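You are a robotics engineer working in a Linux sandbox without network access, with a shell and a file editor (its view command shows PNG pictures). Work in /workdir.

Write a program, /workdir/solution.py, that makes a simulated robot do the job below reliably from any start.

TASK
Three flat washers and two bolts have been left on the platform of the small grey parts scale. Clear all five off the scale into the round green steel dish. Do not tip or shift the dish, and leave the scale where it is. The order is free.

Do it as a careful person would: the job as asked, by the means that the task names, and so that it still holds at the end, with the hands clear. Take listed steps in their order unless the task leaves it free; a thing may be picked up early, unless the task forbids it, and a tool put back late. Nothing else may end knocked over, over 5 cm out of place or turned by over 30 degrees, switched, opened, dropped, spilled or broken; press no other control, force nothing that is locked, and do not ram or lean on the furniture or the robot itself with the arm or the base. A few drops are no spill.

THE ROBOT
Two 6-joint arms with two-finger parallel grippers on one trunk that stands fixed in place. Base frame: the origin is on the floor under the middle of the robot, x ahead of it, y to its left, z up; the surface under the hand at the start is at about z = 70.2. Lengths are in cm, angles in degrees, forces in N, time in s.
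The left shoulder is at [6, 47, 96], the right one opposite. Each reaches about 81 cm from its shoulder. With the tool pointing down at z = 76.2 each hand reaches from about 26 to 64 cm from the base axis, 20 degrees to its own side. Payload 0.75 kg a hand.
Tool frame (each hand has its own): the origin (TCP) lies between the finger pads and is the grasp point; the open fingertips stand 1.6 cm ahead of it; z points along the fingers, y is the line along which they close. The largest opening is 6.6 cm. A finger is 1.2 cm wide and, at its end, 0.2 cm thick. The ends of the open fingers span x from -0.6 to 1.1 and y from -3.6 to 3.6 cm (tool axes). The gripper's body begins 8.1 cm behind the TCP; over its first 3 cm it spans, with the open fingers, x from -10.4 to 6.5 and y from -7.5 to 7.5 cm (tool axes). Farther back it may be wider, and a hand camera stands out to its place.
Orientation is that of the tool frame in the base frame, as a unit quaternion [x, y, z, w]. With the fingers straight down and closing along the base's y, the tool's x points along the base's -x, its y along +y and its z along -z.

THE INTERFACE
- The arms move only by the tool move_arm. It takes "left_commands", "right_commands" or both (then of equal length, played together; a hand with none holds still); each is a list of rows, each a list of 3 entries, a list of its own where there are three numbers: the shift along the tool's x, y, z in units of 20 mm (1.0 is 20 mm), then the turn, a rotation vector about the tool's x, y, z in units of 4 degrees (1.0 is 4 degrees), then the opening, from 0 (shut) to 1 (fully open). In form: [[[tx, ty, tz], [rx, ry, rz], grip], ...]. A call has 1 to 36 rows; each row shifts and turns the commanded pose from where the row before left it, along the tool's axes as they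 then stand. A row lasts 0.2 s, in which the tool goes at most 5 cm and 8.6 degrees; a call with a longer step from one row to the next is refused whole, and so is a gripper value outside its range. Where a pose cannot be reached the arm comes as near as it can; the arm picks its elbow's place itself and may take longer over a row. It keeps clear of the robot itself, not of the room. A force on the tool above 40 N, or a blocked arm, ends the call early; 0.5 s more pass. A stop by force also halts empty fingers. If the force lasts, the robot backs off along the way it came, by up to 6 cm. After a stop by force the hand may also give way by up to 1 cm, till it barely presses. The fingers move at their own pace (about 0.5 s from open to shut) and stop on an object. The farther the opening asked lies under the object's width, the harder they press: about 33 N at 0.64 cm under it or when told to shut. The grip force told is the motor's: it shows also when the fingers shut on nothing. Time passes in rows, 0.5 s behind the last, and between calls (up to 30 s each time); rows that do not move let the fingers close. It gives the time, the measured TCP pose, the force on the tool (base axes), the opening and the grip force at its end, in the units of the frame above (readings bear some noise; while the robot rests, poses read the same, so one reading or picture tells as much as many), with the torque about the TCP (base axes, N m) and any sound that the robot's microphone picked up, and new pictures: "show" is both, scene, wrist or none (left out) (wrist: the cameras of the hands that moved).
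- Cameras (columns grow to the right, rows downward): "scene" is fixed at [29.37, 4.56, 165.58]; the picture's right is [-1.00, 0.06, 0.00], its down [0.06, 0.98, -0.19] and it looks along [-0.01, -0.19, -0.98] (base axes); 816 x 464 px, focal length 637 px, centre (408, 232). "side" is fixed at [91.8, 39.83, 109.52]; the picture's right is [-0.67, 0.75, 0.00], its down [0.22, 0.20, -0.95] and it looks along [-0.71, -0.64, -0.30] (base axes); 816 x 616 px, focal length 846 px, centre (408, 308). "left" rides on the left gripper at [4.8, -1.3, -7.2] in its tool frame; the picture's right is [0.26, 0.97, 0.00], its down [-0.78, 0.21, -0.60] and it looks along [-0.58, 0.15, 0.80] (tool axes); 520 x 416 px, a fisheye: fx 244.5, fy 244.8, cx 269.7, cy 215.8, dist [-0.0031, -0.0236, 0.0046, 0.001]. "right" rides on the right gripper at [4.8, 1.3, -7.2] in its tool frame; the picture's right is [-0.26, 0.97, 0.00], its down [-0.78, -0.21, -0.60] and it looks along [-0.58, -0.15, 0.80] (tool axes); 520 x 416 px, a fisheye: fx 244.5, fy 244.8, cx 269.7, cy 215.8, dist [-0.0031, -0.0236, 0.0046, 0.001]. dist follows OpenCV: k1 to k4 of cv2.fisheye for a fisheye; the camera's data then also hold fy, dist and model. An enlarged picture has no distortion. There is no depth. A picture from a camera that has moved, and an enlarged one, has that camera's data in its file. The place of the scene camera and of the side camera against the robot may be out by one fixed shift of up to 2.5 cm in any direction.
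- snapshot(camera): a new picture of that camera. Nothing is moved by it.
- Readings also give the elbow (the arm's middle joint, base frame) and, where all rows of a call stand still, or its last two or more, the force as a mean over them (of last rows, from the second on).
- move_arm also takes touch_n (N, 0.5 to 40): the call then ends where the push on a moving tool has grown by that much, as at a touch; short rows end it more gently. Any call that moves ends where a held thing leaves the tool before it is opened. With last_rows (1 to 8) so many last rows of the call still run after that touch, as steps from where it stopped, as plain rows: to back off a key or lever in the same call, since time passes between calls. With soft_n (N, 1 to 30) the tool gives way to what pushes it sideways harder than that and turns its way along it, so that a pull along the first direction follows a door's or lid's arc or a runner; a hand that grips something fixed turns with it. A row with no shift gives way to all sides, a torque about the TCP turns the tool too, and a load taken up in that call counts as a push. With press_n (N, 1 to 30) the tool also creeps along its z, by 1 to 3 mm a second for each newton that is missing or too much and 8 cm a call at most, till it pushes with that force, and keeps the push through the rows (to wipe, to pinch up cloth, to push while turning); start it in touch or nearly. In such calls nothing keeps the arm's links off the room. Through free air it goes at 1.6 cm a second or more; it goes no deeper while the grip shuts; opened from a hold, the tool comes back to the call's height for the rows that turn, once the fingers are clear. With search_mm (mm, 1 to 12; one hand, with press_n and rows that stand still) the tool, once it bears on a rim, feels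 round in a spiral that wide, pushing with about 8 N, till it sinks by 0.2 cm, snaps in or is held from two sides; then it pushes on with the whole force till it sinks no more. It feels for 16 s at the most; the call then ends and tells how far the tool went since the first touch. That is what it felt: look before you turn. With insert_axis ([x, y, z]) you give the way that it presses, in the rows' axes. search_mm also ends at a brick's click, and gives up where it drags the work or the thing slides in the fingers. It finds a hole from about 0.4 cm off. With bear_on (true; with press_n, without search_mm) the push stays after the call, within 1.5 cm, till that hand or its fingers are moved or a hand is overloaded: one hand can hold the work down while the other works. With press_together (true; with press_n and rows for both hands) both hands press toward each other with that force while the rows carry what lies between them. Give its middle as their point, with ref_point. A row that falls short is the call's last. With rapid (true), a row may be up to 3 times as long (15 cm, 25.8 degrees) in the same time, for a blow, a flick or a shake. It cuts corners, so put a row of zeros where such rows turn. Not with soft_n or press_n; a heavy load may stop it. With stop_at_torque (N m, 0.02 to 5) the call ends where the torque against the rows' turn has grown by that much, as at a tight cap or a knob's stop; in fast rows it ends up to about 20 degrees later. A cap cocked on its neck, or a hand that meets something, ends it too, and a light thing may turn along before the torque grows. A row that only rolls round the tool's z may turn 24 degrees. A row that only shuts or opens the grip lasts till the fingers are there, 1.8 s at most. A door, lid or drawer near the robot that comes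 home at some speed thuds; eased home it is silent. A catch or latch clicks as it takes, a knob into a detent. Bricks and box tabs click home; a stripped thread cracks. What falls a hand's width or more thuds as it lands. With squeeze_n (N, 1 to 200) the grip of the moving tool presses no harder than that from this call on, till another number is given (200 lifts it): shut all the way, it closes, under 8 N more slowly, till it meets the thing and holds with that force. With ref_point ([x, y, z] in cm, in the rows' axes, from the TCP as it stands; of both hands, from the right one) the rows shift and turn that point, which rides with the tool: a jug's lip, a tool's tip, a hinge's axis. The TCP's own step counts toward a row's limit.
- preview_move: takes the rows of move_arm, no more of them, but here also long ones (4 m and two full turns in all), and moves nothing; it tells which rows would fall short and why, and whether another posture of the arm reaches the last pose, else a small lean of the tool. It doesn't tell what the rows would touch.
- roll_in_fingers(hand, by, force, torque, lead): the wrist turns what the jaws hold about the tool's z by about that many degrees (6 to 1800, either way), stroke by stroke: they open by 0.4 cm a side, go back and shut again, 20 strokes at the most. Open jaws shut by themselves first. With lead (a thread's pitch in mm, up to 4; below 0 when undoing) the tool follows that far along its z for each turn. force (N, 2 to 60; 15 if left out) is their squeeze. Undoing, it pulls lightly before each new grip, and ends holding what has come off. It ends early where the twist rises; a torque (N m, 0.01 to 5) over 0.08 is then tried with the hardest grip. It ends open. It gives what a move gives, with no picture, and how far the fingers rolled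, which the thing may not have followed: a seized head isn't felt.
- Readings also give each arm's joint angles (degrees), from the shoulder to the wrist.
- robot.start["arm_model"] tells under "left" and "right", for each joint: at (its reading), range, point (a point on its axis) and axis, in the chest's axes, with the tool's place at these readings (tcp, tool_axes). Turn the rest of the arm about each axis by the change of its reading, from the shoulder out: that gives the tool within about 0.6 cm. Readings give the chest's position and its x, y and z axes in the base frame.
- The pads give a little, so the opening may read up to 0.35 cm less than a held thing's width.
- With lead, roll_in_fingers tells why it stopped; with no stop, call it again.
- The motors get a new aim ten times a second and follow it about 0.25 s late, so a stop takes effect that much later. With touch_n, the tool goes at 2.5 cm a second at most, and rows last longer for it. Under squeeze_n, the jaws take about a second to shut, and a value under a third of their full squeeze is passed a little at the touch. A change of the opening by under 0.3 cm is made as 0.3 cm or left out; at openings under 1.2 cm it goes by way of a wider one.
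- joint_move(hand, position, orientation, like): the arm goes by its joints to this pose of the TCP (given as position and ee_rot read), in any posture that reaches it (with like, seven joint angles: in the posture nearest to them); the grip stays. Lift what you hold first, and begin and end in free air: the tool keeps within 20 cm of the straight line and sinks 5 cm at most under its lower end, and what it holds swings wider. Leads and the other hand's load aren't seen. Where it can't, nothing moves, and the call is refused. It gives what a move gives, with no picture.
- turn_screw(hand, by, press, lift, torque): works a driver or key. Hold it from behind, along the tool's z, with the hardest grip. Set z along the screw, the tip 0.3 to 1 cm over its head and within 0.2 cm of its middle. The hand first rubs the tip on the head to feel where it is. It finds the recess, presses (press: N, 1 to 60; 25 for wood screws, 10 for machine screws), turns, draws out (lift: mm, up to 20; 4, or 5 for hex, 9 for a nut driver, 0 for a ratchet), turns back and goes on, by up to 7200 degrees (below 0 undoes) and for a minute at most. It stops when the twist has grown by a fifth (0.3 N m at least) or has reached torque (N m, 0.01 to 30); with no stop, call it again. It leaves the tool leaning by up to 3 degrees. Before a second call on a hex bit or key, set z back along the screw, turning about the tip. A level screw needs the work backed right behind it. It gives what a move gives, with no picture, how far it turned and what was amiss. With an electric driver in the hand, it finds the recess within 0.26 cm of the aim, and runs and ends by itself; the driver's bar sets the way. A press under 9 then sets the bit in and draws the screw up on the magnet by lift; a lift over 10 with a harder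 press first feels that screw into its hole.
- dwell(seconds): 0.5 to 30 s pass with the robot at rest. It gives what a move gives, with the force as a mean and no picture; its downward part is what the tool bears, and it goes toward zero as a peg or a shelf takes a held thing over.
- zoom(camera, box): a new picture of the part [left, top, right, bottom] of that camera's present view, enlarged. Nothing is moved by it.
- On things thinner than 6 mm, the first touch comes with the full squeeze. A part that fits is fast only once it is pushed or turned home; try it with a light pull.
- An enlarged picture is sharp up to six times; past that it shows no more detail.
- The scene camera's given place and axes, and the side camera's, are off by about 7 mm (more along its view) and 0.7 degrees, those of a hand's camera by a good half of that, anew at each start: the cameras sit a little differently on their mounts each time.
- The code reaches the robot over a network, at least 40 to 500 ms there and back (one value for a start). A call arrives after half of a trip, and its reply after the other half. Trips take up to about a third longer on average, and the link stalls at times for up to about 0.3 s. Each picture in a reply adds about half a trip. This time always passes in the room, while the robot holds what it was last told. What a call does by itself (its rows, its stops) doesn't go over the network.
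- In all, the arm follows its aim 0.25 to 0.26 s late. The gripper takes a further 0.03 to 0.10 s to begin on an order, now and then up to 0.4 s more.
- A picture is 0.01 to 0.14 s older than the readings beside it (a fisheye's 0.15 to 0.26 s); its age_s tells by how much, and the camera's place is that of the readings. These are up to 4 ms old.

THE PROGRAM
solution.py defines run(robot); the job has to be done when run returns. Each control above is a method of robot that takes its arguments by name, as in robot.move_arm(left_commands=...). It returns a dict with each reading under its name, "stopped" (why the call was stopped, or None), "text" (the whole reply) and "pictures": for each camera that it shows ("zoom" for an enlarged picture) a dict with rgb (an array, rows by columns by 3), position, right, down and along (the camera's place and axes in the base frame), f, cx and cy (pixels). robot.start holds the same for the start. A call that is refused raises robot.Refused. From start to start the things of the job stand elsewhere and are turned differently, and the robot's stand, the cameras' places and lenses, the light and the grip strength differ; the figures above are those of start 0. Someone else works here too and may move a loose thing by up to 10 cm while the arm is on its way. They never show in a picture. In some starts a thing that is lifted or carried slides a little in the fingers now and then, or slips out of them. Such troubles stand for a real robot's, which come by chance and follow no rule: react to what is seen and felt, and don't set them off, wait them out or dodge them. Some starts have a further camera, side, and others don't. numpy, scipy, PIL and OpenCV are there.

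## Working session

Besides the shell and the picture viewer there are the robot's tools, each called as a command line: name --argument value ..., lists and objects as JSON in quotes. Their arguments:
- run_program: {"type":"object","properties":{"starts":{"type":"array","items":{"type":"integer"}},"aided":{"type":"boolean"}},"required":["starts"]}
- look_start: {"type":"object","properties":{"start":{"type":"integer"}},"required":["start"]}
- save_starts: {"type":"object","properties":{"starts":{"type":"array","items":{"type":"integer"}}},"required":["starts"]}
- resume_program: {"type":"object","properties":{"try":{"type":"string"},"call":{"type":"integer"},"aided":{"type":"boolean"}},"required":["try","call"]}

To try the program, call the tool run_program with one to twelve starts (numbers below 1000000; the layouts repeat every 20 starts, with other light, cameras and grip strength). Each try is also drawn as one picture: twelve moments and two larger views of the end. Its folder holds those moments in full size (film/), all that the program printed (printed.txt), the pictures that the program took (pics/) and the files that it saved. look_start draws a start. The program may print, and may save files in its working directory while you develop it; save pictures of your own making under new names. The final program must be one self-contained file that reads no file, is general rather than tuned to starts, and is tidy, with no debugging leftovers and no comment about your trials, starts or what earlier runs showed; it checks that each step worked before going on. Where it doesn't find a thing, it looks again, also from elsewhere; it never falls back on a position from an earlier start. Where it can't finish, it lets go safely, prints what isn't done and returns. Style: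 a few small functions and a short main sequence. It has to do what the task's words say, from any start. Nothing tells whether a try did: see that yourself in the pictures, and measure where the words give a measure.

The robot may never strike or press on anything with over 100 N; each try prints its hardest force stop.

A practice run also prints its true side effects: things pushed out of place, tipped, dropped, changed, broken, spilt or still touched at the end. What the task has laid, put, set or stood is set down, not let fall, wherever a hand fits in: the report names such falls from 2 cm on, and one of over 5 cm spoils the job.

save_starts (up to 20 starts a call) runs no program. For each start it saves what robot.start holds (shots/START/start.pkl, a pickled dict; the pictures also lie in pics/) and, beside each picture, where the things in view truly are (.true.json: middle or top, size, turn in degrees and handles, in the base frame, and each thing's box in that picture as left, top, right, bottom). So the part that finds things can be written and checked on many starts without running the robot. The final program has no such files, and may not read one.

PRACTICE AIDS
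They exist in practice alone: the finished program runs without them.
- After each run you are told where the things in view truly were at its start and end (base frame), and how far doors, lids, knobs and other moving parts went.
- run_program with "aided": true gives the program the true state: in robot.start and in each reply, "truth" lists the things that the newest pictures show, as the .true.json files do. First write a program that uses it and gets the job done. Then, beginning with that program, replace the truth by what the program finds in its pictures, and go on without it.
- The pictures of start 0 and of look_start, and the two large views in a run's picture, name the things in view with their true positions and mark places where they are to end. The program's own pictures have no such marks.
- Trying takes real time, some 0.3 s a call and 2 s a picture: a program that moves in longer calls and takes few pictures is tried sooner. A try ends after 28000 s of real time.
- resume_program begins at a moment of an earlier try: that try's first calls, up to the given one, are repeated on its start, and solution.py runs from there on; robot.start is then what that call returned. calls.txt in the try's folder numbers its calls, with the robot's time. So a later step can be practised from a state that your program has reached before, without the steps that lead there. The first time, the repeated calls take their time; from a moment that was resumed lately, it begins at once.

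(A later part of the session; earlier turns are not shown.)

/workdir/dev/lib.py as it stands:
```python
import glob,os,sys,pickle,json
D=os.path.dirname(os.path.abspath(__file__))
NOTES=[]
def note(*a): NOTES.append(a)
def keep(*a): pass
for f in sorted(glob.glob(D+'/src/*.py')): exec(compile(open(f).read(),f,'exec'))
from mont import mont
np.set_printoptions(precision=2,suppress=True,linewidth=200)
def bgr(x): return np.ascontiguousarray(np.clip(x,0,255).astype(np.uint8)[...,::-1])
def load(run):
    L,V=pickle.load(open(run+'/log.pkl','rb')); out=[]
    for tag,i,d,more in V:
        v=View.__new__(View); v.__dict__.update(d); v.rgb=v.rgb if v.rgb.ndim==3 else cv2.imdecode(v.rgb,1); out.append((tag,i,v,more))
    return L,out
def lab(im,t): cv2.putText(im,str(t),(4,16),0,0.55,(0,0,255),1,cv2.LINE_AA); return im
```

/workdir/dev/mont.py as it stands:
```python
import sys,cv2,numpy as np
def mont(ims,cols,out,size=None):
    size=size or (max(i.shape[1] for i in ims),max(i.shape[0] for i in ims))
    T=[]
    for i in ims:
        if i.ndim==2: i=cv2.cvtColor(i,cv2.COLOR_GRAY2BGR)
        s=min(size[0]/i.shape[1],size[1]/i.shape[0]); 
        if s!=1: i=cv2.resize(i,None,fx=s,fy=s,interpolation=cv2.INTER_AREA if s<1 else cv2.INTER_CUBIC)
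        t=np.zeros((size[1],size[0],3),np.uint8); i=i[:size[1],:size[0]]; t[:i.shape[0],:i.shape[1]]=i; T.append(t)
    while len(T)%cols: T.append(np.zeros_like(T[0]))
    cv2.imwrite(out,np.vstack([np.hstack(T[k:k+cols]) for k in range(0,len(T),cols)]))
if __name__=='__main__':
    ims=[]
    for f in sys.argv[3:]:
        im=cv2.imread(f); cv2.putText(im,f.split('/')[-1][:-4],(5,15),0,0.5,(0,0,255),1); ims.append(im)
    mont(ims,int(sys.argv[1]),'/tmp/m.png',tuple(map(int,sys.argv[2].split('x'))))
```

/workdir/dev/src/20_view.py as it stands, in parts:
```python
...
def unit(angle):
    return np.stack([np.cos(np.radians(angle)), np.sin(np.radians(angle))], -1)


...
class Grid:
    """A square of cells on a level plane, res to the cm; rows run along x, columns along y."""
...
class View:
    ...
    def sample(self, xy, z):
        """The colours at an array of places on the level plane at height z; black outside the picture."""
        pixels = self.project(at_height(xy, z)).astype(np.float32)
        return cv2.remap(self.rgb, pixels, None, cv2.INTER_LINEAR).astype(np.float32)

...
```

View /workdir/runs/007_start14/film.png

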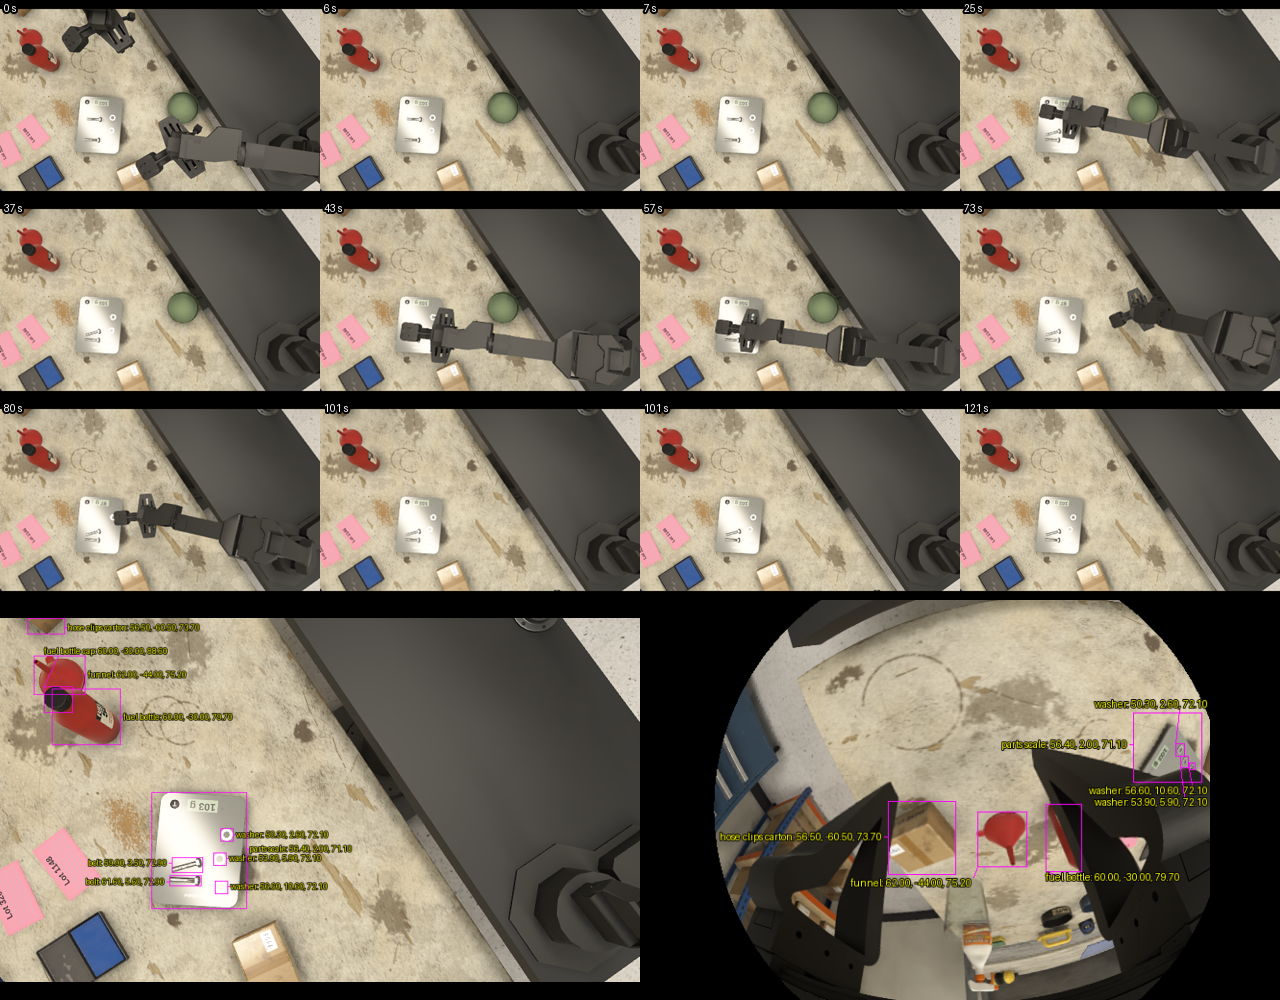

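```bash
cd /workdir; cut -c1-190 runs/007_start14/notes.txt
```

```text
[1] play l tip [31.01 47.1  98.72] lag [ 0.01  0.1  -0.27] w 6.60 Fz 4.50
[2] play r tip [ 30.98 -47.03  98.62] lag [-0.02 -0.03 -0.37] w 6.60 Fz 5.60
[3] spot_scale 1.79
[4] scale Scale(xy=array([56.81,  1.  ]), yaw=np.float64(323.1007643960925)) 1.02
[6] spot_scale 1.80
[7] scale Scale(xy=array([56.49,  1.24]), yaw=np.float64(323.1131949076387)) 1.00
[8] spot_dish 0.83 [25.2 13.8]
[9] seen by scene w[50.64  1.84] s0.83 | w[53.74  5.89] s0.69 | w[56.69  9.89] s0.51 | b[57.19 -1.76]324 s0.67 | b[61.99  4.74]324 s0.63
[9] ==== GRASP w[50.64  1.84] s0.83
[10] preview every row is in reach
[11] plan left [50.81  1.67 72.14] [-45.  16.   0.] 16.00 near 0.00
[12] preview every row is in reach
[13] plan right [50.85  2.07 72.22] [48. 26.  0.] 26.00 near 0.00
[14] play l tip [47.02  5.91 91.97] lag [ 0.14  0.26 -0.03] w 4.99 Fz -4.70
[15] fingertips left [None, array([0.82, 2.81])]
[16] locate 272 258 [ 0.62 -0.96 -0.19  2.14 -0.89 -3.02]
[16] found itself left [ 0.53 -0.97 -0.25] [ 2.14 -0.89 -3.02]
[17] seen by left w[50.64  1.94] s0.89 | w[53.64  5.94] s0.92 | w[56.64  9.94] s0.65
[18] preview every row is in reach
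[19] plan left [50.76  1.83 72.1 ] [-45.  12.   0.] 12.00 near 0.00
[20] play l tip [50.79  1.83 80.22] lag [0.03 0.   0.11] w 3.59 Fz 0.80
[21] locate 99 93 [ 0.12 -0.   -0.07 -0.09  0.12 -0.38]
[21] found itself left [ 0.61 -1.02 -0.33] [ 2.04 -0.78 -3.4 ]
[22] seen by left w[50.79  1.94] s0.83 | w[53.79  5.94] s0.70
[23] play l tip [51.2   1.63 76.31] lag [ 0.29 -0.19  0.7 ] w 3.59 Fz 5.50
[24] seen by left w[50.79  1.94] s0.88 | w[53.79  5.94] s0.73
[25] play l tip [50.95  1.88 73.13] lag [ 0.33 -0.14  0.72] w 3.59 Fz 5.10
[26] seen by left w[50.79  1.99] s0.85
[27] play l tip [50.92  1.91 72.09] lag [ 0.35 -0.11  0.71] w 3.59 Fz 4.90
[28] play l tip [50.85  1.95 71.9 ] lag [ 0.28 -0.06  0.92] w 3.59 Fz 8.80
[29] play l tip [50.94  1.83 71.92] lag [ 0.36 -0.18  1.34] w 3.59 Fz 12.10
[29] touch [ 0.03 -0.04 -0.19] [-0.23 -0.25  0.25]
[30] seen by left w[50.99  1.84] s0.83
[30] SEAT [-0.2   0.05  0.04] 0.33
[31] play l tip [50.92  1.46 72.08] lag [ 0.35 -0.55  1.32] w 2.21 Fz 8.50
[32] STOPPED stopped in row 7 (left hand): the held thing left the tool; the commanded pose is now the measured one [50.23  2.12 73.32]
[33] play l tip [49.86  2.43 80.19] lag [-0.37  0.3  -2.01] w 0.00 Fz -7.60
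[34] play l tip [49.79  2.5  92.2 ] lag [-0.07  0.08 -2.  ] w 6.60 Fz -0.40
[35] play l tip [31.11 46.95 95.87] lag [ 0.11 -0.05 -3.12] w 6.60 Fz 1.10
[36] spot_scale 1.80
[37] scale Scale(xy=array([56.49,  1.25]), yaw=np.float64(323.1202295258863)) 1.00
[38] spot_dish 0.83 [25.2 13.8]
[39] seen by scene w[50.34  1.85] s0.85 | w[53.74  5.9 ] s0.71 | w[56.74  9.9 ] s0.51 | b[61.99  4.75]324 s0.62
[39] ==== GRASP w[53.74  5.9 ] s0.71
[40] preview every row is in reach
[41] plan left [53.81  5.84 72.09] [-41.  10.   0.] 10.00 near 0.00
[42] play l tip [49.64  9.53 90.12] lag [-0.04  0.13 -1.88] w 4.99 Fz -3.00
[43] fingertips left [array([ 0.86, -2.45]), array([0.82, 2.81])]
[43] lens [-0.52 -0.11  0.45]
[44] locate 210 190 [-0.46  0.48  0.23  0.22  0.06  0.07]
[44] found itself left [ 0.15 -0.51  0.08] [ 2.26 -0.71 -3.33]
[45] seen by left w[50.34  1.9 ] s0.92 | w[53.69  5.9 ] s0.95 | w[56.69  9.95] s0.93 | b[60.34  3.  ]344 s0.46
[46] preview every row is in reach
[47] plan left [53.81  5.8  72.1 ] [-41.  12.   0.] 12.00 near 0.00
[48] play l tip [54.07  5.62 78.48] lag [ 0.26 -0.17 -1.62] w 3.59 Fz 0.50
[49] locate 47 44 [ 0.08 -0.01 -0.15 -0.2   0.19 -0.1 ]
[49] found itself left [ 0.2  -0.56 -0.07] [ 2.05 -0.53 -3.44]
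[50] seen by left w[50.39  1.95] s0.57 | w[53.74  5.95] s0.88 | w[56.74  9.95] s0.72
[51] play l tip [54.12  5.59 73.96] lag [ 0.26 -0.25 -1.65] w 3.59 Fz 4.20
[52] seen by left w[50.44  1.95] s0.55 | w[53.79  5.95] s0.76 | w[56.79  9.95] s0.71
[53] play l tip [54.03  5.84 73.17] lag [ 0.38 -0.26 -1.58] w 3.59 Fz 4.00
[54] seen by left w[53.74  6.  ] s0.80
[55] play l tip [53.92  5.86 72.19] lag [ 0.43 -0.3  -1.5 ] w 3.59 Fz 5.90
[56] play l tip [53.92  5.77 72.18] lag [ 0.43 -0.39 -1.11] w 3.59 Fz 9.00
[56] touch [ 0.05 -0.13  0.08] [-0.07  0.13 -0.36]
[57] seen by left w[53.69  6.05] s0.81
[57] SEAT [ 0.19  0.06 -0.05] 0.34
[58] play l tip [53.96  5.6  72.1 ] lag [ 0.47 -0.55 -1.11] w 2.26 Fz 6.50
[59] play l tip [53.7   5.77 72.11] lag [-0.26  0.17 -3.89] w 2.26 Fz -8.10
[60] play l tip [53.68  5.75 74.71] lag [-0.28  0.15 -4.18] w 2.26 Fz -8.60
[61] preview every row is in reach
[62] plan left [27.8  13.8  71.28] [-30.   0.   0.] 0.99 near 0.00
[63] play l tip [49.85  7.21 72.5 ] lag [-0.13  0.3  -3.83] w 2.26 Fz -7.90
[63]    low point 72.37 
[64] play l tip [46.1   8.24 72.55] lag [-0.19  0.19 -3.79] w 2.26 Fz -7.70
[64]    low point 72.41 
[65] play l tip [42.54  9.41 72.83] lag [-0.05  0.21 -3.52] w 2.26 Fz -7.90
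[65]    low point 72.67 
[66] play l tip [38.89 10.54 72.93] lag [ 0.    0.18 -3.44] w 2.26 Fz -7.60
[66]    low point 72.77 
[67] play l tip [35.33 11.73 73.08] lag [ 0.14  0.23 -3.3 ] w 2.26 Fz -7.10
[67]    low point 72.91 
[68] play l tip [31.74 12.71 73.2 ] lag [ 0.24  0.06 -3.19] w 2.26 Fz -7.60
[68]    low point 73.02 
[69] play l tip [28.13 13.85 73.18] lag [ 0.33  0.05 -3.21] w 2.26 Fz -6.70
[69]    low point 73.00 
[70] locate 24 24 [ 0.18  0.3   0.19 -0.91  0.31 -1.1 ]
[70] found itself left [ 0.32 -0.47  0.04] [ 1.12 -0.26 -4.54]
[71] spot_dish 0.43 [20.6 14.6]
[72] preview every row is in reach
[73] plan left [22.85 13.3  71.51] [ -6. -16.  -8.] 25.87 near 1.19
[74] play l tip [26.56 13.71 73.64] lag [ 0.11 -0.02 -2.86] w 2.26 Fz -5.40
[74]    low point 73.35 
[75] play l tip [25.09 13.05 74.08] lag [ 0.44 -0.46 -2.51] w 2.26 Fz -2.70
[75]    low point 73.68 
[76] play l tip [23.23 13.18 73.68] lag [ 0.38 -0.12 -2.93] w 2.26 Fz -5.10
[76]    low point 73.27 
[77] locate 27 26 [-0.21  0.34 -0.   -1.07  0.03 -0.4 ]
[77] found itself left [ 0.1  -0.31  0.04] [ 0.05 -0.28 -4.94]
[78] spot_dish 0.18 [30.6 18.8]
[79] spot_dish 0.26 [78.4  6.4]
[80] play l tip [27.12 12.1  74.59] lag [ 0.24 -0.28 -2.  ] w 2.26 Fz 3.70
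[80]    low point 74.20 
[81] play l tip [30.98 11.29 74.59] lag [ 0.24 -0.12 -1.96] w 2.26 Fz 3.80
[81]    low point 74.24 
[82] play l tip [34.74 10.21 74.62] lag [ 0.13 -0.24 -1.88] w 2.21 Fz 3.20
[82]    low point 74.32 
[83] play l tip [38.57  9.22 74.6 ] lag [ 0.08 -0.26 -1.85] w 2.21 Fz 2.90
[83]    low point 74.36 
[84] play l tip [42.55  8.19 74.57] lag [ 0.2  -0.32 -1.81] w 2.21 Fz 4.30
[84]    low point 74.39 
[85] play l tip [46.34  7.22 74.61] lag [ 0.11 -0.32 -1.7 ] w 2.21 Fz 4.80
[85]    low point 74.49 
[86] play l tip [50.25  6.29 74.68] lag [ 0.16 -0.28 -1.62] w 2.21 Fz 2.70
[86]    low point 74.55 
[87] play l tip [54.03  5.4  74.68] lag [ 0.07 -0.21 -1.62] w 2.21 Fz 3.40
[87]    low point 74.55 
[88] play l tip [54.37  5.2  72.3 ] lag [ 0.41 -0.4  -1.1 ] w 2.21 Fz 7.10
[89] play l tip [54.26  5.27 72.27] lag [ 0.71 -0.73 -1.24] w 2.21 Fz 3.00
[89] RELEASE [ 0.3  -0.33 -0.13] 
[90] play l tip [54.31  5.5  72.3 ] lag [ 0.76 -0.5  -1.21] w 3.22 Fz 3.30
[91] play l tip [53.83  5.84 78.97] lag [-0.48  0.34 -4.43] w 3.22 Fz -7.40
[92] play l tip [53.98  5.7  79.42] lag [-0.33  0.2  -3.98] w 6.60 Fz -4.40
[93] play l tip [53.63  5.97 78.15] lag [-0.36  0.26 -4.05] w 6.60 Fz -4.10
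[94] play l tip [53.39  6.13 91.85] lag [-0.24  0.17 -2.35] w 6.60 Fz -1.90
[95] play l tip [31.03 46.84 95.52] lag [ 0.03 -0.16 -3.47] w 6.60 Fz 0.60
[96] spot_scale 1.81
[97] scale Scale(xy=array([56.48,  1.28]), yaw=np.float64(322.9978948131651)) 1.00
[98] spot_dish 0.26 [78.4  6.2]
[99] play l tip [36.86  4.69 87.78] lag [-0.    0.34 -2.42] w 4.99 Fz -0.80
[100] locate 275 250 [-0.05 -0.47  0.04  1.84 -0.87  1.26]
[100] found itself left [ 0.25 -0.45  0.02] [ 1.92 -1.07 -3.68]
[101] spot_dish 0.20 [68.   0.6]
[102] play l tip [36.78  4.91 89.75] lag [-0.22  0.37 -4.45] w 6.60 Fz -7.80
[103] play l tip [30.78 47.04 95.24] lag [-0.22  0.04 -3.75] w 6.60 Fz -2.90
[104] play r tip [36.65 -4.58 89.93] lag [-0.21 -0.24 -0.27] w 4.99 Fz -2.70
[105] fingertips right [array([ 0.36, -2.73]), array([0.35, 2.03])]
[105] lens [ 0.34  0.42 -0.43]
[106] locate 310 294 [ 0.3  -1.14  0.67  2.57  3.61 -1.28]
[106] found itself right [-0.08 -0.91  0.55] [ 2.57  3.61 -1.28]
[107] spot_dish 0.20 [68.4  0.4]
[108] play r tip [36.31 -5.85 91.9 ] lag [-0.26 -0.35 -2.3 ] w 6.60 Fz -9.10
[109] play r tip [ 31.08 -46.83  98.2 ] lag [ 0.08  0.17 -0.79] w 6.60 Fz 0.80
[109] real time 106.69 cpu 17.07
```

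```bash
cd /workdir/dev; cat > /tmp/a.py <<'E'
import sys; sys.path.insert(0,'/workdir/dev')
from lib import *
L,V=load('/workdir/runs/007_start14')
for i in (32,33,34,35,93,94,102): print(i,L[i][2]['text'][:420].replace('\n',' / '),[k for k in L[i][2] if 'left_' not in k and 'right_' not in k],'\n')
E
python /tmp/a.py; grep -v -e preview -e 'low point' -e spot_ -e 'scale S' -e locate ../runs/007_start2/notes.txt | cut -c1-150 | head -150
```

```text
32 t: 29.6 / left_position: [49.73, 3.13, 75.1] / left_ee_rot: [0.352, 0.931, -0.052, 0.08] / left_force: [-15.5, 13.6, 0.7] / left_torque: [-0.23, -0.37, 0.01] / left_grip_width: 0.0 / left_grasp_force: 26.0 / left_joint angles: [44.5, 64.1, 0.0, 43.4, 1.9, 61.7, 2.4] / left_elbow: [27.12, 26.21, 103.79] / right_position: [31.27, -47.04, 100.21] / right_ee_rot: [0.001, 1.0, 0.006, -0.005] / right_force: [-0.6, 1.5, 0.5] / right_torque: [-0.05 ['stopped', 'text', 't', "left joints allow a turn about the tool's z of", 'chest position', 'chest axes', 'stopped in row 7 (left hand)', 'truth', 'pictures'] 

33 t: 31.4 / left_position: [49.4, 3.4, 81.97] / left_ee_rot: [0.354, 0.932, -0.047, 0.066] / left_force: [-3.3, 2.1, -7.6] / left_torque: [-0.36, -0.23, -0.02] / left_grip_width: 0.0 / left_grasp_force: 25.2 / left_joint angles: [44.6, 58.8, 0.0, 40.4, 1.9, 71.8, 2.5] / left_elbow: [26.5, 26.81, 106.5] / right_position: [31.27, -47.04, 100.2] / right_ee_rot: [0.001, 1.0, 0.006, -0.005] / right_force: [-0.2, -0.1, 0.1] / right_torque: [-0.07,  ['stopped', 'text', 't', "left joints allow a turn about the tool's z of", 'chest position', 'chest axes', 'truth', 'pictures'] 

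34 t: 33.1 / left_position: [49.31, 3.49, 93.98] / left_ee_rot: [0.355, 0.931, -0.048, 0.074] / left_force: [-9.0, 9.0, -0.4] / left_torque: [-0.27, -0.16, -0.07] / left_grip_width: 6.6 / left_grasp_force: 0.0 / left_joint angles: [44.6, 60.1, 0.0, 14.8, 1.7, 95.2, 3.2] / left_elbow: [26.6, 26.69, 105.8] / left hand out of reach, approached as far as the arm can: row 6 (row 6: the arm is stretched; short by 0.7 cm and 0.0 degrees) / right_ ['stopped', 'text', 't', 'left hand out of reach, approached as far as the arm can', "left joints allow a turn about the tool's z of", 'chest position', 'chest axes', 'truth', 'pictures'] 

35 t: 37.4 / left_position: [30.9, 48.1, 97.6] / left_ee_rot: [-0.032, 0.999, -0.033, -0.002] / left_force: [13.0, -0.2, 1.1] / left_torque: [-0.02, -0.44, 0.09] / left_grip_width: 6.6 / left_grasp_force: 0.0 / left_joint angles: [-5.6, -18.0, 0.0, 125.1, 3.9, 73.4, -3.1] / left_elbow: [2.39, 46.69, 126.39] / right_position: [31.27, -47.04, 100.19] / right_ee_rot: [0.001, 1.0, 0.006, -0.005] / right_force: [0.4, 0.2, 0.6] / right_torque: [-0.0 ['stopped', 'text', 't', "left joints allow a turn about the tool's z of", 'chest position', 'chest axes', 'truth', 'pictures'] 

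93 t: 94.7 / left_position: [53.59, 6.24, 79.76] / left_ee_rot: [0.307, 0.946, -0.033, 0.094] / left_force: [25.8, -23.1, -4.1] / left_torque: [0.34, 0.26, -0.01] / left_grip_width: 6.6 / left_grasp_force: 0.0 / left_joint angles: [40.8, 61.7, 0.0, 39.2, -0.7, 67.7, 5.0] / left_elbow: [28.09, 27.9, 104.99] / right_position: [31.27, -47.03, 100.22] / right_ee_rot: [0.001, 1.0, 0.007, -0.006] / right_force: [-0.2, 0.4, 0.9] / right_torque: [-0.0 ['stopped', 'text', 't', "left joints allow a turn about the tool's z of", 'chest position', 'chest axes', 'truth', 'pictures'] 

94 t: 96.6 / left_position: [53.33, 6.43, 93.46] / left_ee_rot: [0.306, 0.946, -0.037, 0.102] / left_force: [-16.8, 13.1, -1.9] / left_torque: [-0.19, -0.33, 0.05] / left_grip_width: 6.6 / left_grasp_force: 0.0 / left_joint angles: [40.8, 58.7, 0.0, 18.9, -0.7, 90.0, 4.8] / left_elbow: [27.71, 28.21, 106.51] / left hand out of reach, approached as far as the arm can: row 7 (row 7: the arm is stretched; short by 0.6 cm and 0.0 degrees) / ri ['stopped', 'text', 't', 'left hand out of reach, approached as far as the arm can', "left joints allow a turn about the tool's z of", 'chest position', 'chest axes', 'truth', 'pictures'] 

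102 t: 107.2 / left_position: [36.48, 5.39, 91.38] / left_ee_rot: [0.411, 0.901, -0.051, 0.128] / left_force: [2.3, -1.6, -7.8] / left_torque: [-0.41, -0.17, -0.03] / left_grip_width: 6.6 / left_grasp_force: 0.0 / left_joint angles: [54.7, 24.7, 0.0, 85.1, -2.9, 54.6, 7.1] / left_elbow: [16.39, 32.39, 120.79] / right_position: [31.27, -47.03, 100.22] / right_ee_rot: [0.001, 1.0, 0.007, -0.006] / right_force: [-0.4, -0.3, 1.0] / right_torque: [0 ['stopped', 'text', 't', "left joints allow a turn about the tool's z of", 'chest position', 'chest axes', 'truth', 'pictures'] 

[1] play l tip [31.16 46.94 98.86] lag [ 0.17 -0.05 -0.16] w 6.60 Fz 2.50
[2] play r tip [ 31.15 -46.99  98.74] lag [ 0.16  0.02 -0.28] w 6.60 Fz 4.20
[9] seen by scene w[43.88 -9.73] s0.70 | w[ 44.78 -14.68] s0.74 | w[ 45.68 -19.58] s0.80 | b[51.28 -9.58]8 s0.64 | b[ 52.68 -17.38]8 s0.66
[9] ==== GRASP w[ 45.68 -19.58] s0.80
[11] plan right [ 45.68 -19.58  72.  ] [35.  0.  0.] 0.00 near 0.00
[12] play r tip [ 41.11 -22.91  92.2 ] lag [-0.16 -0.28  0.2 ] w 5.01 Fz -1.20
[13] fingertips right [array([ 0.41, -2.6 ]), array([0.43, 2.66])]
[13] lens [-0.12 -0.09  0.42]
[14] found itself right [-0.59  0.37  0.25] [ 2.36  0.72 -3.36]
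[15] seen by right w[ 44.78 -14.63] s0.90 | w[ 45.73 -19.53] s0.90 | b[ 52.58 -17.38]12 s0.48
[17] plan right [ 45.73 -19.53  72.  ] [35.  0.  0.] 0.00 near 0.00
[18] play r tip [ 45.86 -19.69  80.19] lag [ 0.13 -0.16  0.19] w 3.60 Fz 2.00
[19] found itself right [-0.6   0.38  0.12] [ 1.86  0.32 -3.55]
[20] seen by right w[ 44.78 -14.63] s0.49 | w[ 45.68 -19.58] s0.76
[21] play r tip [ 46.04 -19.58  76.04] lag [0.36 0.01 0.54] w 3.60 Fz 5.40
[22] seen by right w[ 45.63 -19.53] s0.71
[23] play r tip [ 45.74 -19.64  72.95] lag [ 0.48 -0.1   0.49] w 3.60 Fz 5.50
[24] seen by right w[ 45.63 -19.53] s0.74
[25] play r tip [ 45.57 -19.64  72.08] lag [ 0.41 -0.21  0.58] w 3.59 Fz 7.30
[26] play r tip [ 45.57 -19.64  72.07] lag [ 0.42 -0.2   0.97] w 3.58 Fz 14.40
[26] touch [-0.05 -0.1   0.07] [-0.19 -0.07  0.11]
[27] seen by right w[ 45.63 -19.53] s0.79
[27] SEAT [-0.1   0.05 -0.01] 0.50
[28] play r tip [ 45.58 -19.43  71.98] lag [0.43 0.01 0.94] w 2.27 Fz 12.90
[29] play r tip [ 45.13 -19.84  74.18] lag [-0.45 -0.41 -1.69] w 2.27 Fz -8.90
[30] play r tip [ 45.14 -19.84  74.85] lag [-0.45 -0.41 -1.72] w 2.27 Fz -8.20
[32] plan right [28.   5.  71.1] [25.  0.  0.] -4.15 near 0.00
[33] play r tip [ 42.71 -17.24  75.03] lag [-0.28 -0.5  -1.17] w 2.27 Fz -5.40
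[34] play r tip [ 40.89 -14.11  75.52] lag [ 0.04 -0.48 -0.55] w 2.27 Fz -1.20
[35] play r tip [ 38.88 -10.79  75.55] lag [ 0.17 -0.26  0.11] w 2.27 Fz 3.80
[36] play r tip [36.84 -7.77 74.85] lag [ 0.28 -0.35  0.07] w 2.27 Fz 4.50
[37] play r tip [34.75 -4.64 74.91] lag [ 0.32 -0.32  0.09] w 2.27 Fz 3.00
[38] play r tip [32.66 -1.56 74.78] lag [ 0.37 -0.35 -0.01] w 2.27 Fz 4.00
[39] play r tip [30.55  1.51 74.77] lag [ 0.41 -0.39 -0.12] w 2.27 Fz 3.70
[40] play r tip [28.45  4.69 74.91] lag [ 0.45 -0.31 -0.1 ] w 2.27 Fz 3.00
[41] found itself right [-0.89  0.41  0.13] [ 1.49  1.44 -3.32]
[43] play r tip [28.49  4.99 72.36] lag [ 0.49 -0.01  0.26] w 2.27 Fz 5.00
[44] play r tip [28.19  4.88 71.03] lag [ 0.69 -0.13  0.19] w 2.27 Fz 5.20
[44] RELEASE [ 0.19 -0.12 -0.07] 
[45] play r tip [27.96  4.8  70.66] lag [ 0.46 -0.21 -0.18] w 3.26 Fz 2.80
[46] play r tip [27.85  4.02 79.39] lag [-0.11 -0.78 -2.71] w 3.28 Fz -8.70
[47] play r tip [27.96  4.09 79.57] lag [-0.01 -0.71 -2.53] w 6.58 Fz -6.10
[48] seen by right w[28.25  4.45] s0.88
[48] DELIVERED {'washer': 1}
[49] play r tip [27.99  3.63 80.56] lag [ 0.04 -0.47 -1.64] w 6.58 Fz -4.70
[50] play r tip [28.09  3.43 94.01] lag [ 0.09 -0.2  -0.19] w 6.58 Fz -4.60
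[51] play r tip [ 31.1  -46.95  98.66] lag [ 0.11  0.06 -0.36] w 6.58 Fz -2.70
[55] seen by scene w[43.88 -9.77] s0.68 | w[ 44.78 -14.67] s0.74 | b[51.28 -9.57]12 s0.64 | b[ 52.68 -17.47]8 s0.65
[55] ==== GRASP w[ 44.78 -14.67] s0.74
[57] plan right [ 44.78 -14.67  72.  ] [40.  0.  0.] 0.00 near 0.00
[58] play r tip [ 40.51 -18.5   92.07] lag [-0.16 -0.39  0.07] w 4.98 Fz -0.70
[59] found itself right [-0.63  0.36  0.22] [ 2.37  0.92 -3.33]
[60] seen by right w[43.88 -9.67] s0.91 | w[ 44.78 -14.62] s0.94 | b[ 52.58 -17.37]8 s0.44
[62] plan right [ 44.78 -14.62  72.  ] [40.  0.  0.] 0.00 near 0.00
[63] play r tip [ 44.92 -14.91  80.16] lag [ 0.13 -0.28  0.16] w 3.58 Fz 1.40
[64] found itself right [-0.66  0.39  0.14] [ 1.84  0.51 -3.44]
[65] seen by right w[43.88 -9.67] s0.48 | w[ 44.78 -14.67] s0.75
[66] play r tip [ 45.06 -14.6   76.03] lag [0.28 0.07 0.53] w 3.58 Fz 6.10
[67] seen by right w[ 44.73 -14.62] s0.76
[68] play r tip [ 44.73 -14.57  72.95] lag [0.27 0.13 0.48] w 3.58 Fz 5.30
[69] seen by right w[ 44.73 -14.62] s0.80
[70] play r tip [ 44.88 -14.6   72.11] lag [0.42 0.16 0.59] w 3.58 Fz 3.80
[71] play r tip [ 44.9  -14.62  72.09] lag [0.44 0.13 0.97] w 3.58 Fz 12.00
[71] touch [0.17 0.   0.09] [ 0.33 -0.41  0.24]
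[72] seen by right w[ 44.68 -14.62] s0.77
[72] SEAT [ 0.17  0.14 -0.01] 0.50
[73] play r tip [ 44.92 -14.63  72.  ] lag [0.46 0.12 0.97] w 2.29 Fz 10.10
[74] play r tip [ 44.41 -15.24  73.97] lag [-0.51 -0.61 -1.93] w 2.29 Fz -8.80
[75] play r tip [ 44.44 -15.21  74.96] lag [-0.48 -0.58 -1.87] w 2.29 Fz -8.50
[77] plan right [26.7   2.15 71.25] [39. -8.  0.] 0.78 near 0.00
[78] play r tip [ 41.87 -13.29  75.39] lag [-0.03 -0.56 -0.85] w 2.29 Fz -2.30
[79] play r tip [ 39.66 -10.62  76.01] lag [ 0.29 -0.37  0.2 ] w 2.29 Fz 3.10
[80] play r tip [37.14 -8.11 74.84] lag [ 0.3  -0.34  0.06] w 2.29 Fz 3.50
[81] play r tip [34.61 -5.62 74.92] lag [ 0.31 -0.33 -0.  ] w 2.29 Fz 4.20
[82] play r tip [32.14 -3.14 74.94] lag [ 0.37 -0.33 -0.06] w 2.29 Fz 4.90
[83] play r tip [29.65 -0.62 75.  ] lag [ 0.41 -0.29 -0.08] w 2.29 Fz 3.20
[84] play r tip [27.11  1.84 74.99] lag [ 0.41 -0.31 -0.1 ] w 2.29 Fz 3.40
[85] found itself right [-0.91  0.41  0.16] [ 1.2   1.2  -3.36]
[87] play r tip [27.01  2.24 72.53] lag [0.31 0.09 0.27] w 2.29 Fz 4.60
[88] play r tip [26.88  2.15 71.28] lag [0.49 0.09 0.29] w 2.29 Fz 4.50
[88] RELEASE [0.18 0.   0.02] 
[89] play r tip [26.76  2.17 71.21] lag [0.37 0.11 0.23] w 3.28 Fz 4.60
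[90] play r tip [26.55  1.41 79.75] lag [-0.21 -0.75 -2.51] w 3.29 Fz -7.40
[91] play r tip [26.68  1.45 79.89] lag [-0.08 -0.71 -2.36] w 6.59 Fz -5.90
[92] seen by right w[26.9   1.95] s0.90 | w[28.45  4.25] s0.89
[92] DELIVERED {'washer': 2}
[93] play r tip [26.69  0.94 80.86] lag [ 0.01 -0.52 -1.34] w 6.59 Fz -4.40
[94] play r tip [26.85  0.78 93.65] lag [ 0.16 -0.15 -0.55] w 6.59 Fz -6.70
[95] play r tip [ 31.02 -46.95  98.7 ] lag [ 0.03  0.06 -0.32] w 6.59 Fz -0.20
[99] seen by scene w[43.85 -9.74] s0.71 | b[51.3  -9.49]8 s0.65 | b[ 52.7  -17.39]8 s0.65
[99] ==== GRASP w[43.85 -9.74] s0.71
[101] plan left [ 44.02 -10.    72.26] [-56.  32.   0.] 32.00 near 0.00
[103] plan right [43.85 -9.74 72.  ] [45.  0.  0.] 0.00 near 0.00
[104] play r tip [ 39.92 -13.75  92.06] lag [-0.11 -0.26  0.06] w 4.99 Fz -1.20
[105] found itself right [-0.71  0.36  0.23] [ 2.26  1.12 -3.25]
[106] seen by right w[43.9  -9.69] s0.91 | b[51.55 -9.44]12 s0.52
[108] plan right [43.9  -9.69 72.  ] [45.  0.  0.] 0.00 near 0.00
[109] play r tip [44.12 -9.84 80.08] lag [ 0.23 -0.16  0.08] w 3.59 Fz 1.30
[110] found itself right [-0.71  0.41  0.15] [ 1.88  0.72 -3.32]
[111] seen by right w[43.9  -9.69] s0.78
[112] play r tip [44.21 -9.59 76.01] lag [0.32 0.1  0.51] w 3.59 Fz 5.00
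[113] seen by right w[43.85 -9.69] s0.78
[114] play r tip [43.87 -9.62 73.02] lag [0.34 0.16 0.52] w 3.59 Fz 5.20
[115] seen by right w[43.85 -9.69] s0.85
[116] play r tip [43.77 -9.8  72.1 ] lag [0.27 0.04 0.62] w 3.58 Fz 8.10
[117] play r tip [43.8  -9.8  72.09] lag [0.29 0.05 1.01] w 3.58 Fz 14.70
[117] touch [-0.05 -0.11  0.09] [-0.11  0.16  0.03]
[118] seen by right w[43.8  -9.69] s0.82
[118] SEAT [-0.08  0.08 -0.  ] 0.50
[119] play r tip [43.85 -9.74 72.01] lag [0.34 0.11 1.02] w 2.27 Fz 11.80
[120] play r tip [ 43.36 -10.47  73.68] lag [-0.48 -0.74 -2.23] w 2.27 Fz -8.30
[121] play r tip [ 43.35 -10.47  74.92] lag [-0.49 -0.74 -2.22] w 2.27 Fz -8.00
[123] plan right [25.6   6.8  71.49] [ -6. -16.   8.] 9.80 near 0.00
[124] play r tip [41.09 -8.25 76.27] lag [ 0.28 -0.25 -0.03] w 2.27 Fz 2.30
[125] play r tip [38.61 -5.76 75.2 ] lag [ 0.33 -0.22  0.11] w 2.27 Fz 4.20
[126] play r tip [36.12 -3.32 75.07] lag [ 0.37 -0.25  0.06] w 2.27 Fz 3.90
[127] play r tip [33.51 -0.88 75.17] lag [ 0.3  -0.27  0.05] w 2.27 Fz 4.30
[128] play r tip [31.07  1.52 75.21] lag [ 0.4  -0.35  0.03] w 2.27 Fz 3.80
[129] play r tip [28.58  3.95 75.22] lag [ 0.44 -0.38  0.  ] w 2.27 Fz 4.10
[130] play r tip [26.08  6.6  75.1 ] lag [ 0.48 -0.2  -0.15] w 2.27 Fz 4.20
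[131] found itself right [-0.72  0.46  0.36] [ 1.01  1.79 -3.47]
[133] play r tip [26.22  6.78 72.67] lag [ 0.62 -0.02  0.18] w 2.27 Fz 4.30
[134] play r tip [25.64  6.79 71.61] lag [ 0.66 -0.03  0.3 ] w 2.27 Fz 5.00
[134] RELEASE [ 0.04 -0.01  0.12] 
[135] play r tip [25.49  6.74 71.33] lag [ 0.51 -0.08  0.01] w 3.28 Fz 5.30
[136] play r tip [25.4   5.98 79.74] lag [-0.09 -0.76 -2.76] w 3.28 Fz -7.40
[137] play r tip [25.48  6.04 79.91] lag [-0.   -0.7  -2.58] w 6.58 Fz -6.90
[138] seen by right w[25.7   6.75] s0.91 | w[26.9  1.9] s0.91 | w[28.4  4.2] s0.90
[138] DELIVERED {'washer': 3}
[139] play r tip [25.5   5.65 80.54] lag [ 0.02 -0.4  -1.66] w 6.58 Fz -4.40
[140] play r tip [25.72  5.62 93.52] lag [ 0.22 -0.03 -0.68] w 6.58 Fz -5.20
[141] play r tip [ 31.18 -46.84  98.78] lag [ 0.19  0.17 -0.24] w 6.58 Fz 3.90
[145] seen by scene b[51.28 -9.58]12 s0.63 | b[ 52.68 -17.38]8 s0.64
[145] ==== GRASP b[ 52.68 -17.38]8 s0.64
[147] plan right [ 52.68 -17.38  72.  ] [8. 0. 0.] 2.44 near 0.00
[148] play r tip [ 48.2  -20.5   92.17] lag [ 0.04 -0.25  0.17] w 4.98 Fz -1.30
[149] found itself right [-0.53  0.35  0.26] [ 2.48  0.67 -3.18]
[150] seen by right b[51.38 -9.48]12 s0.68 | b[ 52.68 -17.38]12 s0.66
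[152] plan right [ 52.68 -17.38  72.  ] [12.  0.  0.] 2.04 near 0.00
[153] play r tip [ 52.9  -17.56  80.11] lag [ 0.22 -0.18  0.11] w 2.98 Fz 1.30
[154] found itself right [-0.51  0.44  0.11] [ 2.04  0.41 -3.1 ]
[155] seen by right b[ 52.98 -17.08]12 s0.41
[156] play r tip [ 53.05 -17.22  75.72] lag [ 0.06 -0.14  0.22] w 2.98 Fz 4.80
[157] seen by right 
[158] play r tip [ 52.54 -17.59  79.71] lag [-0.51 -0.37 -2.49] w 2.98 Fz -8.60
[159] play r tip [ 52.66 -17.55  94.32] lag [0.12 0.04 0.12] w 6.58 Fz -4.60
[160] play r tip [ 31.3  -46.89  98.77] lag [ 0.31  0.12 -0.25] w 6.58 Fz 2.70
[164] seen by scene b[51.29 -9.57]8 s0.65 | b[ 52.69 -17.37]8 s0.64
[164] ==== GRASP b[51.29 -9.57]8 s0.65
[166] plan right [51.29 -9.57 72.03] [8. 4. 0.] 7.16 near 0.00
```

```bash
cd /workdir/dev; grep -v -e preview  -e 'spot_s' -e 'scale S' -e locate ../runs/007_start2/notes.txt | cut -c1-150 | awk -F'[][]' '$2>164' | grep -v 'w 6.5'; cat > t_views.py <<'E'
"""t_views.py run idx... : rectified kept views with detections"""
from lib import *
L,V=load(sys.argv[1]); want=[int(a) for a in sys.argv[2:]]; ims=[]
for t,i,v,m in V:
    if i not in want: continue
    if t=='self': ims.append(lab(bgr(v.rgb),f'{t} {i}')); continue
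    xy,z,half,sc,P,T=m; res=200/half; g=Grid(xy,half,res); im=bgr(v.sample(g.xy,z+.5)*1.2)
    px=lambda p:((p-g.xy[0,0])*res)[::-1].astype(int)
    for p in P:
        if p['kind']=='washer': cv2.circle(im,px(p['xy']),int(1.2*res),(0,0,255),1)
        else: cv2.arrowedLine(im,px(p['xy']-2.5*unit(p['yaw'])),px(p['xy']+2.5*unit(p['yaw'])),(0,0,255),1)
    ims.append(lab(im,f"{i} "+' '.join(f"{p['kind'][0]}{p['score']:.2f}" for p in P)))
mont(ims,4,'/tmp/m.png',(400,400))
E
python t_views.py ../runs/007_start2 $(grep 'seen by' ../runs/007_start2/notes.txt | awk -F'[][]' '$2>145{print $2}' | head -16)
```

```text
[166] plan right [51.29 -9.57 72.03] [8. 4. 0.] 7.16 near 0.00
[167] play r tip [ 47.12 -13.17  92.05] lag [-0.03 -0.18  0.05] w 4.98 Fz -3.30
[168] found itself right [-0.64  0.42  0.22] [ 2.37  0.95 -3.05]
[169] seen by right b[51.29 -9.47]12 s0.71 | b[ 52.69 -16.97]12 s0.52
[171] plan right [51.29 -9.47 72.03] [12.  4.  0.] 6.77 near 0.00
[172] play r tip [51.37 -9.54 80.08] lag [ 0.09 -0.07  0.05] w 2.98 Fz 0.60
[173] found itself right [-0.58  0.45  0.12] [ 2.24  0.79 -2.78]
[174] seen by right b[51.49 -9.07]16 s0.43
[175] play r tip [51.51 -9.36 75.8 ] lag [ 0.02 -0.29  0.26] w 2.98 Fz 4.40
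[176] seen by right b[51.09 -9.87]192 s0.42
[177] play r tip [51.38 -9.43 73.32] lag [0.32 0.16 0.55] w 2.98 Fz 5.50
[178] play r tip [51.1  -9.72 72.1 ] lag [0.33 0.31 0.61] w 2.99 Fz 6.90
[179] play r tip [51.11 -9.71 72.1 ] lag [0.34 0.32 1.01] w 3.00 Fz 11.80
[179] touch [0.02 0.16 0.07] [ 0.46 -0.49  0.08]
[179] SEAT [ 0.06 -0.16 -0.02] 0.50
[180] play r tip [ 51.32 -10.02  72.03] lag [0.55 0.   1.  ] w 0.85 Fz 11.20
[181] play r tip [ 50.61 -10.59  73.19] lag [-0.71 -0.57 -2.73] w 0.85 Fz -8.50
[182] play r tip [ 50.68 -10.56  74.96] lag [-0.65 -0.54 -2.7 ] w 0.85 Fz -9.10
[184] plan right [26.9   1.95 71.52] [24.  0.  8.] 11.32 near 0.00
[185] play r tip [46.93 -9.39 74.12] lag [-0.35 -0.62 -2.27] w 0.85 Fz -8.20
[185]    low point 73.81 
[186] play r tip [43.6  -7.64 74.3 ] lag [-0.28 -0.65 -2.12] w 0.85 Fz -8.10
[186]    low point 73.97 
[187] play r tip [40.33 -5.91 74.33] lag [-0.16 -0.71 -2.11] w 0.85 Fz -7.70
[187]    low point 74.00 
[188] play r tip [37.02 -4.11 74.46] lag [-0.07 -0.7  -1.99] w 0.85 Fz -8.20
[188]    low point 74.11 
[189] play r tip [33.64 -2.35 74.49] lag [-0.06 -0.72 -1.99] w 0.85 Fz -7.90
[189]    low point 74.13 
[190] play r tip [30.28 -0.66 74.46] lag [-0.01 -0.82 -2.03] w 0.85 Fz -8.70
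[190]    low point 74.11 
[191] play r tip [26.84  1.16 74.48] lag [-0.06 -0.79 -2.01] w 0.85 Fz -6.70
[191]    low point 74.13 
[192] found itself right [-0.77  0.4   0.21] [ 1.26  1.35 -3.79]
[193] spot_dish 0.58 [25.6  4.2]
[194] play r tip [27.24  2.03 72.78] lag [0.34 0.08 0.26] w 0.85 Fz 4.80
[195] play r tip [26.84  1.99 71.49] lag [0.28 0.12 0.24] w 0.85 Fz 3.90
[195] RELEASE [-0.06  0.04 -0.02] 
[196] play r tip [26.83  1.95 71.44] lag [0.27 0.08 0.19] w 1.85 Fz 4.70
[197] play r tip [26.62  1.21 80.19] lag [-0.21 -0.74 -2.33] w 1.85 Fz -8.80
[198] play r tip [26.71  1.27 80.43] lag [-0.12 -0.68 -2.09] w 6.60 Fz -7.70
[199] seen by right w[25.8   6.75] s0.86 | w[28.5  4.2] s0.88 | b[27.6  2.2]20 s0.43
[199] DELIVERED {'washer': 3, 'bolt': 1}
[200] play r tip [26.73  0.89 91.88] lag [ 0.03 -0.38 -2.32] w 6.60 Fz -8.70
[201] play r tip [ 31.12 -46.86  98.52] lag [ 0.13  0.15 -0.5 ] w 6.60 Fz -4.10
[204] spot_dish 0.83 [25.6  4.2]
[205] seen by scene b[ 52.8  -17.34]8 s0.65
[205] ==== GRASP b[ 52.8  -17.34]8 s0.65
[207] plan right [ 52.8  -17.34  72.  ] [8. 0. 0.] 22.44 near 0.00
[208] play r tip [ 48.09 -20.33  92.15] lag [-0.18 -0.12  0.15] w 5.01 Fz -1.00
[209] found itself right [-0.55  0.37  0.25] [ 2.45  0.7  -3.17]
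[210] seen by right b[ 52.7  -17.34]12 s0.68
[212] plan right [ 52.7  -17.34  72.  ] [12.  0.  0.] 22.04 near 0.00
[213] play r tip [ 52.76 -17.43  80.17] lag [ 0.06 -0.09  0.17] w 3.00 Fz 0.70
[214] found itself right [-0.52  0.41  0.1 ] [ 2.04  0.44 -3.14]
[215] seen by right b[ 53.   -17.04]12 s0.41
[216] play r tip [ 52.94 -17.09  75.76] lag [-0.06 -0.05  0.26] w 3.00 Fz 3.60
[217] seen by right 
[218] play r tip [ 52.46 -17.43  79.82] lag [-0.48 -0.34 -2.38] w 3.00 Fz -8.00
[219] play r tip [ 52.74 -17.21  94.67] lag [0.28 0.23 0.47] w 6.60 Fz 2.50
[220] play r tip [ 31.21 -46.9   98.62] lag [ 0.22  0.11 -0.4 ] w 6.60 Fz 1.10
[223] spot_dish 0.83 [25.6  4.2]
[224] seen by scene b[ 52.7  -17.34]8 s0.64
[224] ==== GRASP b[ 52.7  -17.34]8 s0.64
[226] plan right [ 52.7  -17.34  72.22] [ 8. 26.  0.] 28.44 near 0.00
[227] play r tip [ 48.17 -20.37  92.05] lag [-0.01 -0.16  0.05] w 5.01 Fz -1.20
[228] found itself right [-0.55  0.35  0.22] [ 2.45  0.66 -3.19]
[229] seen by right b[ 52.7  -17.34]8 s0.67
[231] plan right [ 52.7  -17.34  72.22] [ 8. 26.  0.] 28.44 near 0.00
[232] play r tip [ 52.63 -17.55  80.4 ] lag [-0.07 -0.22  0.18] w 3.00 Fz 4.60
[233] found itself right [-0.61  0.14  0.16] [ 2.98  0.83 -3.19]
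[234] seen by right b[ 52.8  -16.94]16 s0.43
[235] play r tip [ 52.79 -17.16  75.94] lag [-0.01 -0.22  0.22] w 3.00 Fz 5.90
[236] seen by right 
[237] play r tip [ 52.26 -17.53  80.07] lag [-0.53 -0.37 -2.13] w 3.00 Fz -9.90
[238] play r tip [ 52.08 -17.68  92.1 ] lag [-0.19 -0.15 -2.1 ] w 6.60 Fz -8.60
[239] play r tip [ 31.31 -46.86  98.61] lag [ 0.32  0.15 -0.41] w 6.60 Fz 0.00
[242] spot_dish 0.83 [25.6  4.2]
[243] seen by scene b[ 52.7  -17.34]8 s0.64
[243] ==== GRASP b[ 52.7  -17.34]8 s0.64
[245] plan right [ 52.7  -17.34  72.  ] [8. 0. 0.] 42.44 near 0.00
[246] play r tip [ 48.03 -20.42  92.12] lag [-0.14 -0.21  0.12] w 5.01 Fz -0.80
[247] found itself right [-0.57  0.33  0.19] [ 2.43  0.7  -3.14]
[248] seen by right b[ 52.7  -17.34]8 s0.65
[250] plan right [ 52.7  -17.34  72.  ] [8. 0. 0.] 42.44 near 0.00
[251] play r tip [ 52.74 -17.28  80.16] lag [0.04 0.06 0.16] w 3.00 Fz 0.50
[252] found itself right [-0.51  0.46  0.09] [ 2.03  0.54 -3.1 ]
[253] seen by right b[ 53.   -17.04]12 s0.44
[254] play r tip [ 52.98 -17.02  75.69] lag [-0.02  0.02  0.19] w 3.00 Fz 4.20
[255] seen by right b[ 53.1  -17.54]20 s0.41
[256] play r tip [ 53.37 -17.2   73.25] lag [0.26 0.35 0.44] w 3.00 Fz 5.80
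[257] play r tip [ 53.16 -17.41  72.04] lag [0.32 0.48 0.48] w 3.00 Fz 5.50
[258] play r tip [ 53.16 -17.41  72.04] lag [0.32 0.48 0.88] w 3.00 Fz 11.20
[258] touch [0.06 0.13 0.04] [ 0.34 -0.05  0.14]
[258] SEAT [ 0.08 -0.12 -0.01] 0.50
[259] play r tip [ 53.38 -17.78  71.98] lag [0.54 0.11 0.86] w 0.85 Fz 12.10
[260] play r tip [ 52.69 -18.08  73.47] lag [-0.69 -0.3  -2.41] w 0.85 Fz -9.20
[261] play r tip [ 52.7  -18.08  74.85] lag [-0.68 -0.3  -2.45] w 0.85 Fz -7.60
[263] plan right [26.9   6.45 71.62] [ -6. -16.   8.] 10.41 near 0.00
[264] play r tip [ 49.55 -15.64  74.43] lag [-0.28 -0.28 -1.91] w 0.85 Fz -7.20
[264]    low point 74.23 
[265] play r tip [ 46.69 -13.    74.45] lag [-0.28 -0.37 -1.94] w 0.85 Fz -8.40
[265]    low point 74.19 
[266] play r tip [ 43.92 -10.35  74.55] lag [-0.18 -0.44 -1.9 ] w 0.85 Fz -8.60
[266]    low point 74.24 
[267] play r tip [41.15 -7.62 74.67] lag [-0.08 -0.44 -1.85] w 0.85 Fz -7.20
[267]    low point 74.30 
[268] play r tip [38.36 -5.01 74.94] lag [-0.   -0.56 -1.64] w 0.85 Fz -5.00
[268]    low point 74.52 
[269] play r tip [35.64 -2.13 75.48] lag [ 0.14 -0.4  -1.16] w 0.85 Fz -2.60
[269]    low point 75.02 
[270] play r tip [32.96  0.66 76.24] lag [ 0.32 -0.34 -0.32] w 0.85 Fz 1.70
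[270]    low point 75.75 
[271] play r tip [30.19  3.52 75.71] lag [ 0.43 -0.21 -0.02] w 0.85 Fz 3.70
[271]    low point 75.22 
[272] play r tip [27.47  6.41 75.35] lag [ 0.57 -0.04 -0.07] w 0.85 Fz 2.90
[272]    low point 74.87 
[273] found itself right [-0.69  0.49  0.36] [ 0.99  1.8  -3.46]
[274] spot_dish 0.61 [25.6  4.2]
[275] play r tip [27.43  6.54 72.74] lag [0.53 0.09 0.12] w 0.85 Fz 2.00
[276] play r tip [27.05  6.48 71.79] lag [0.68 0.12 0.3 ] w 0.85 Fz 3.30
[276] RELEASE [0.15 0.03 0.17] 
[277] play r tip [26.96  6.47 71.48] lag [ 0.59  0.11 -0.02] w 1.85 Fz 3.00
[278] play r tip [26.91  5.91 80.19] lag [-0.05 -0.56 -2.43] w 1.85 Fz -7.70
[280] seen by right w[28.4  4.1] s0.91 | b[27.   6.5]340 s0.57 | b[27.5  2.2]16 s0.48
[280] DELIVERED {'washer': 3, 'bolt': 2}
[285] spot_dish 0.82 [25.6  4.2]
[286] seen by scene 
[287] play r tip [ 45.6  -18.81  92.15] lag [-0.25 -0.13  0.15] w 5.04 Fz -0.10
[288] found itself right [-0.57  0.38  0.26] [ 2.45  0.78 -3.23]
[289] seen by right 
[291] real time 294.85 cpu 54.68
```

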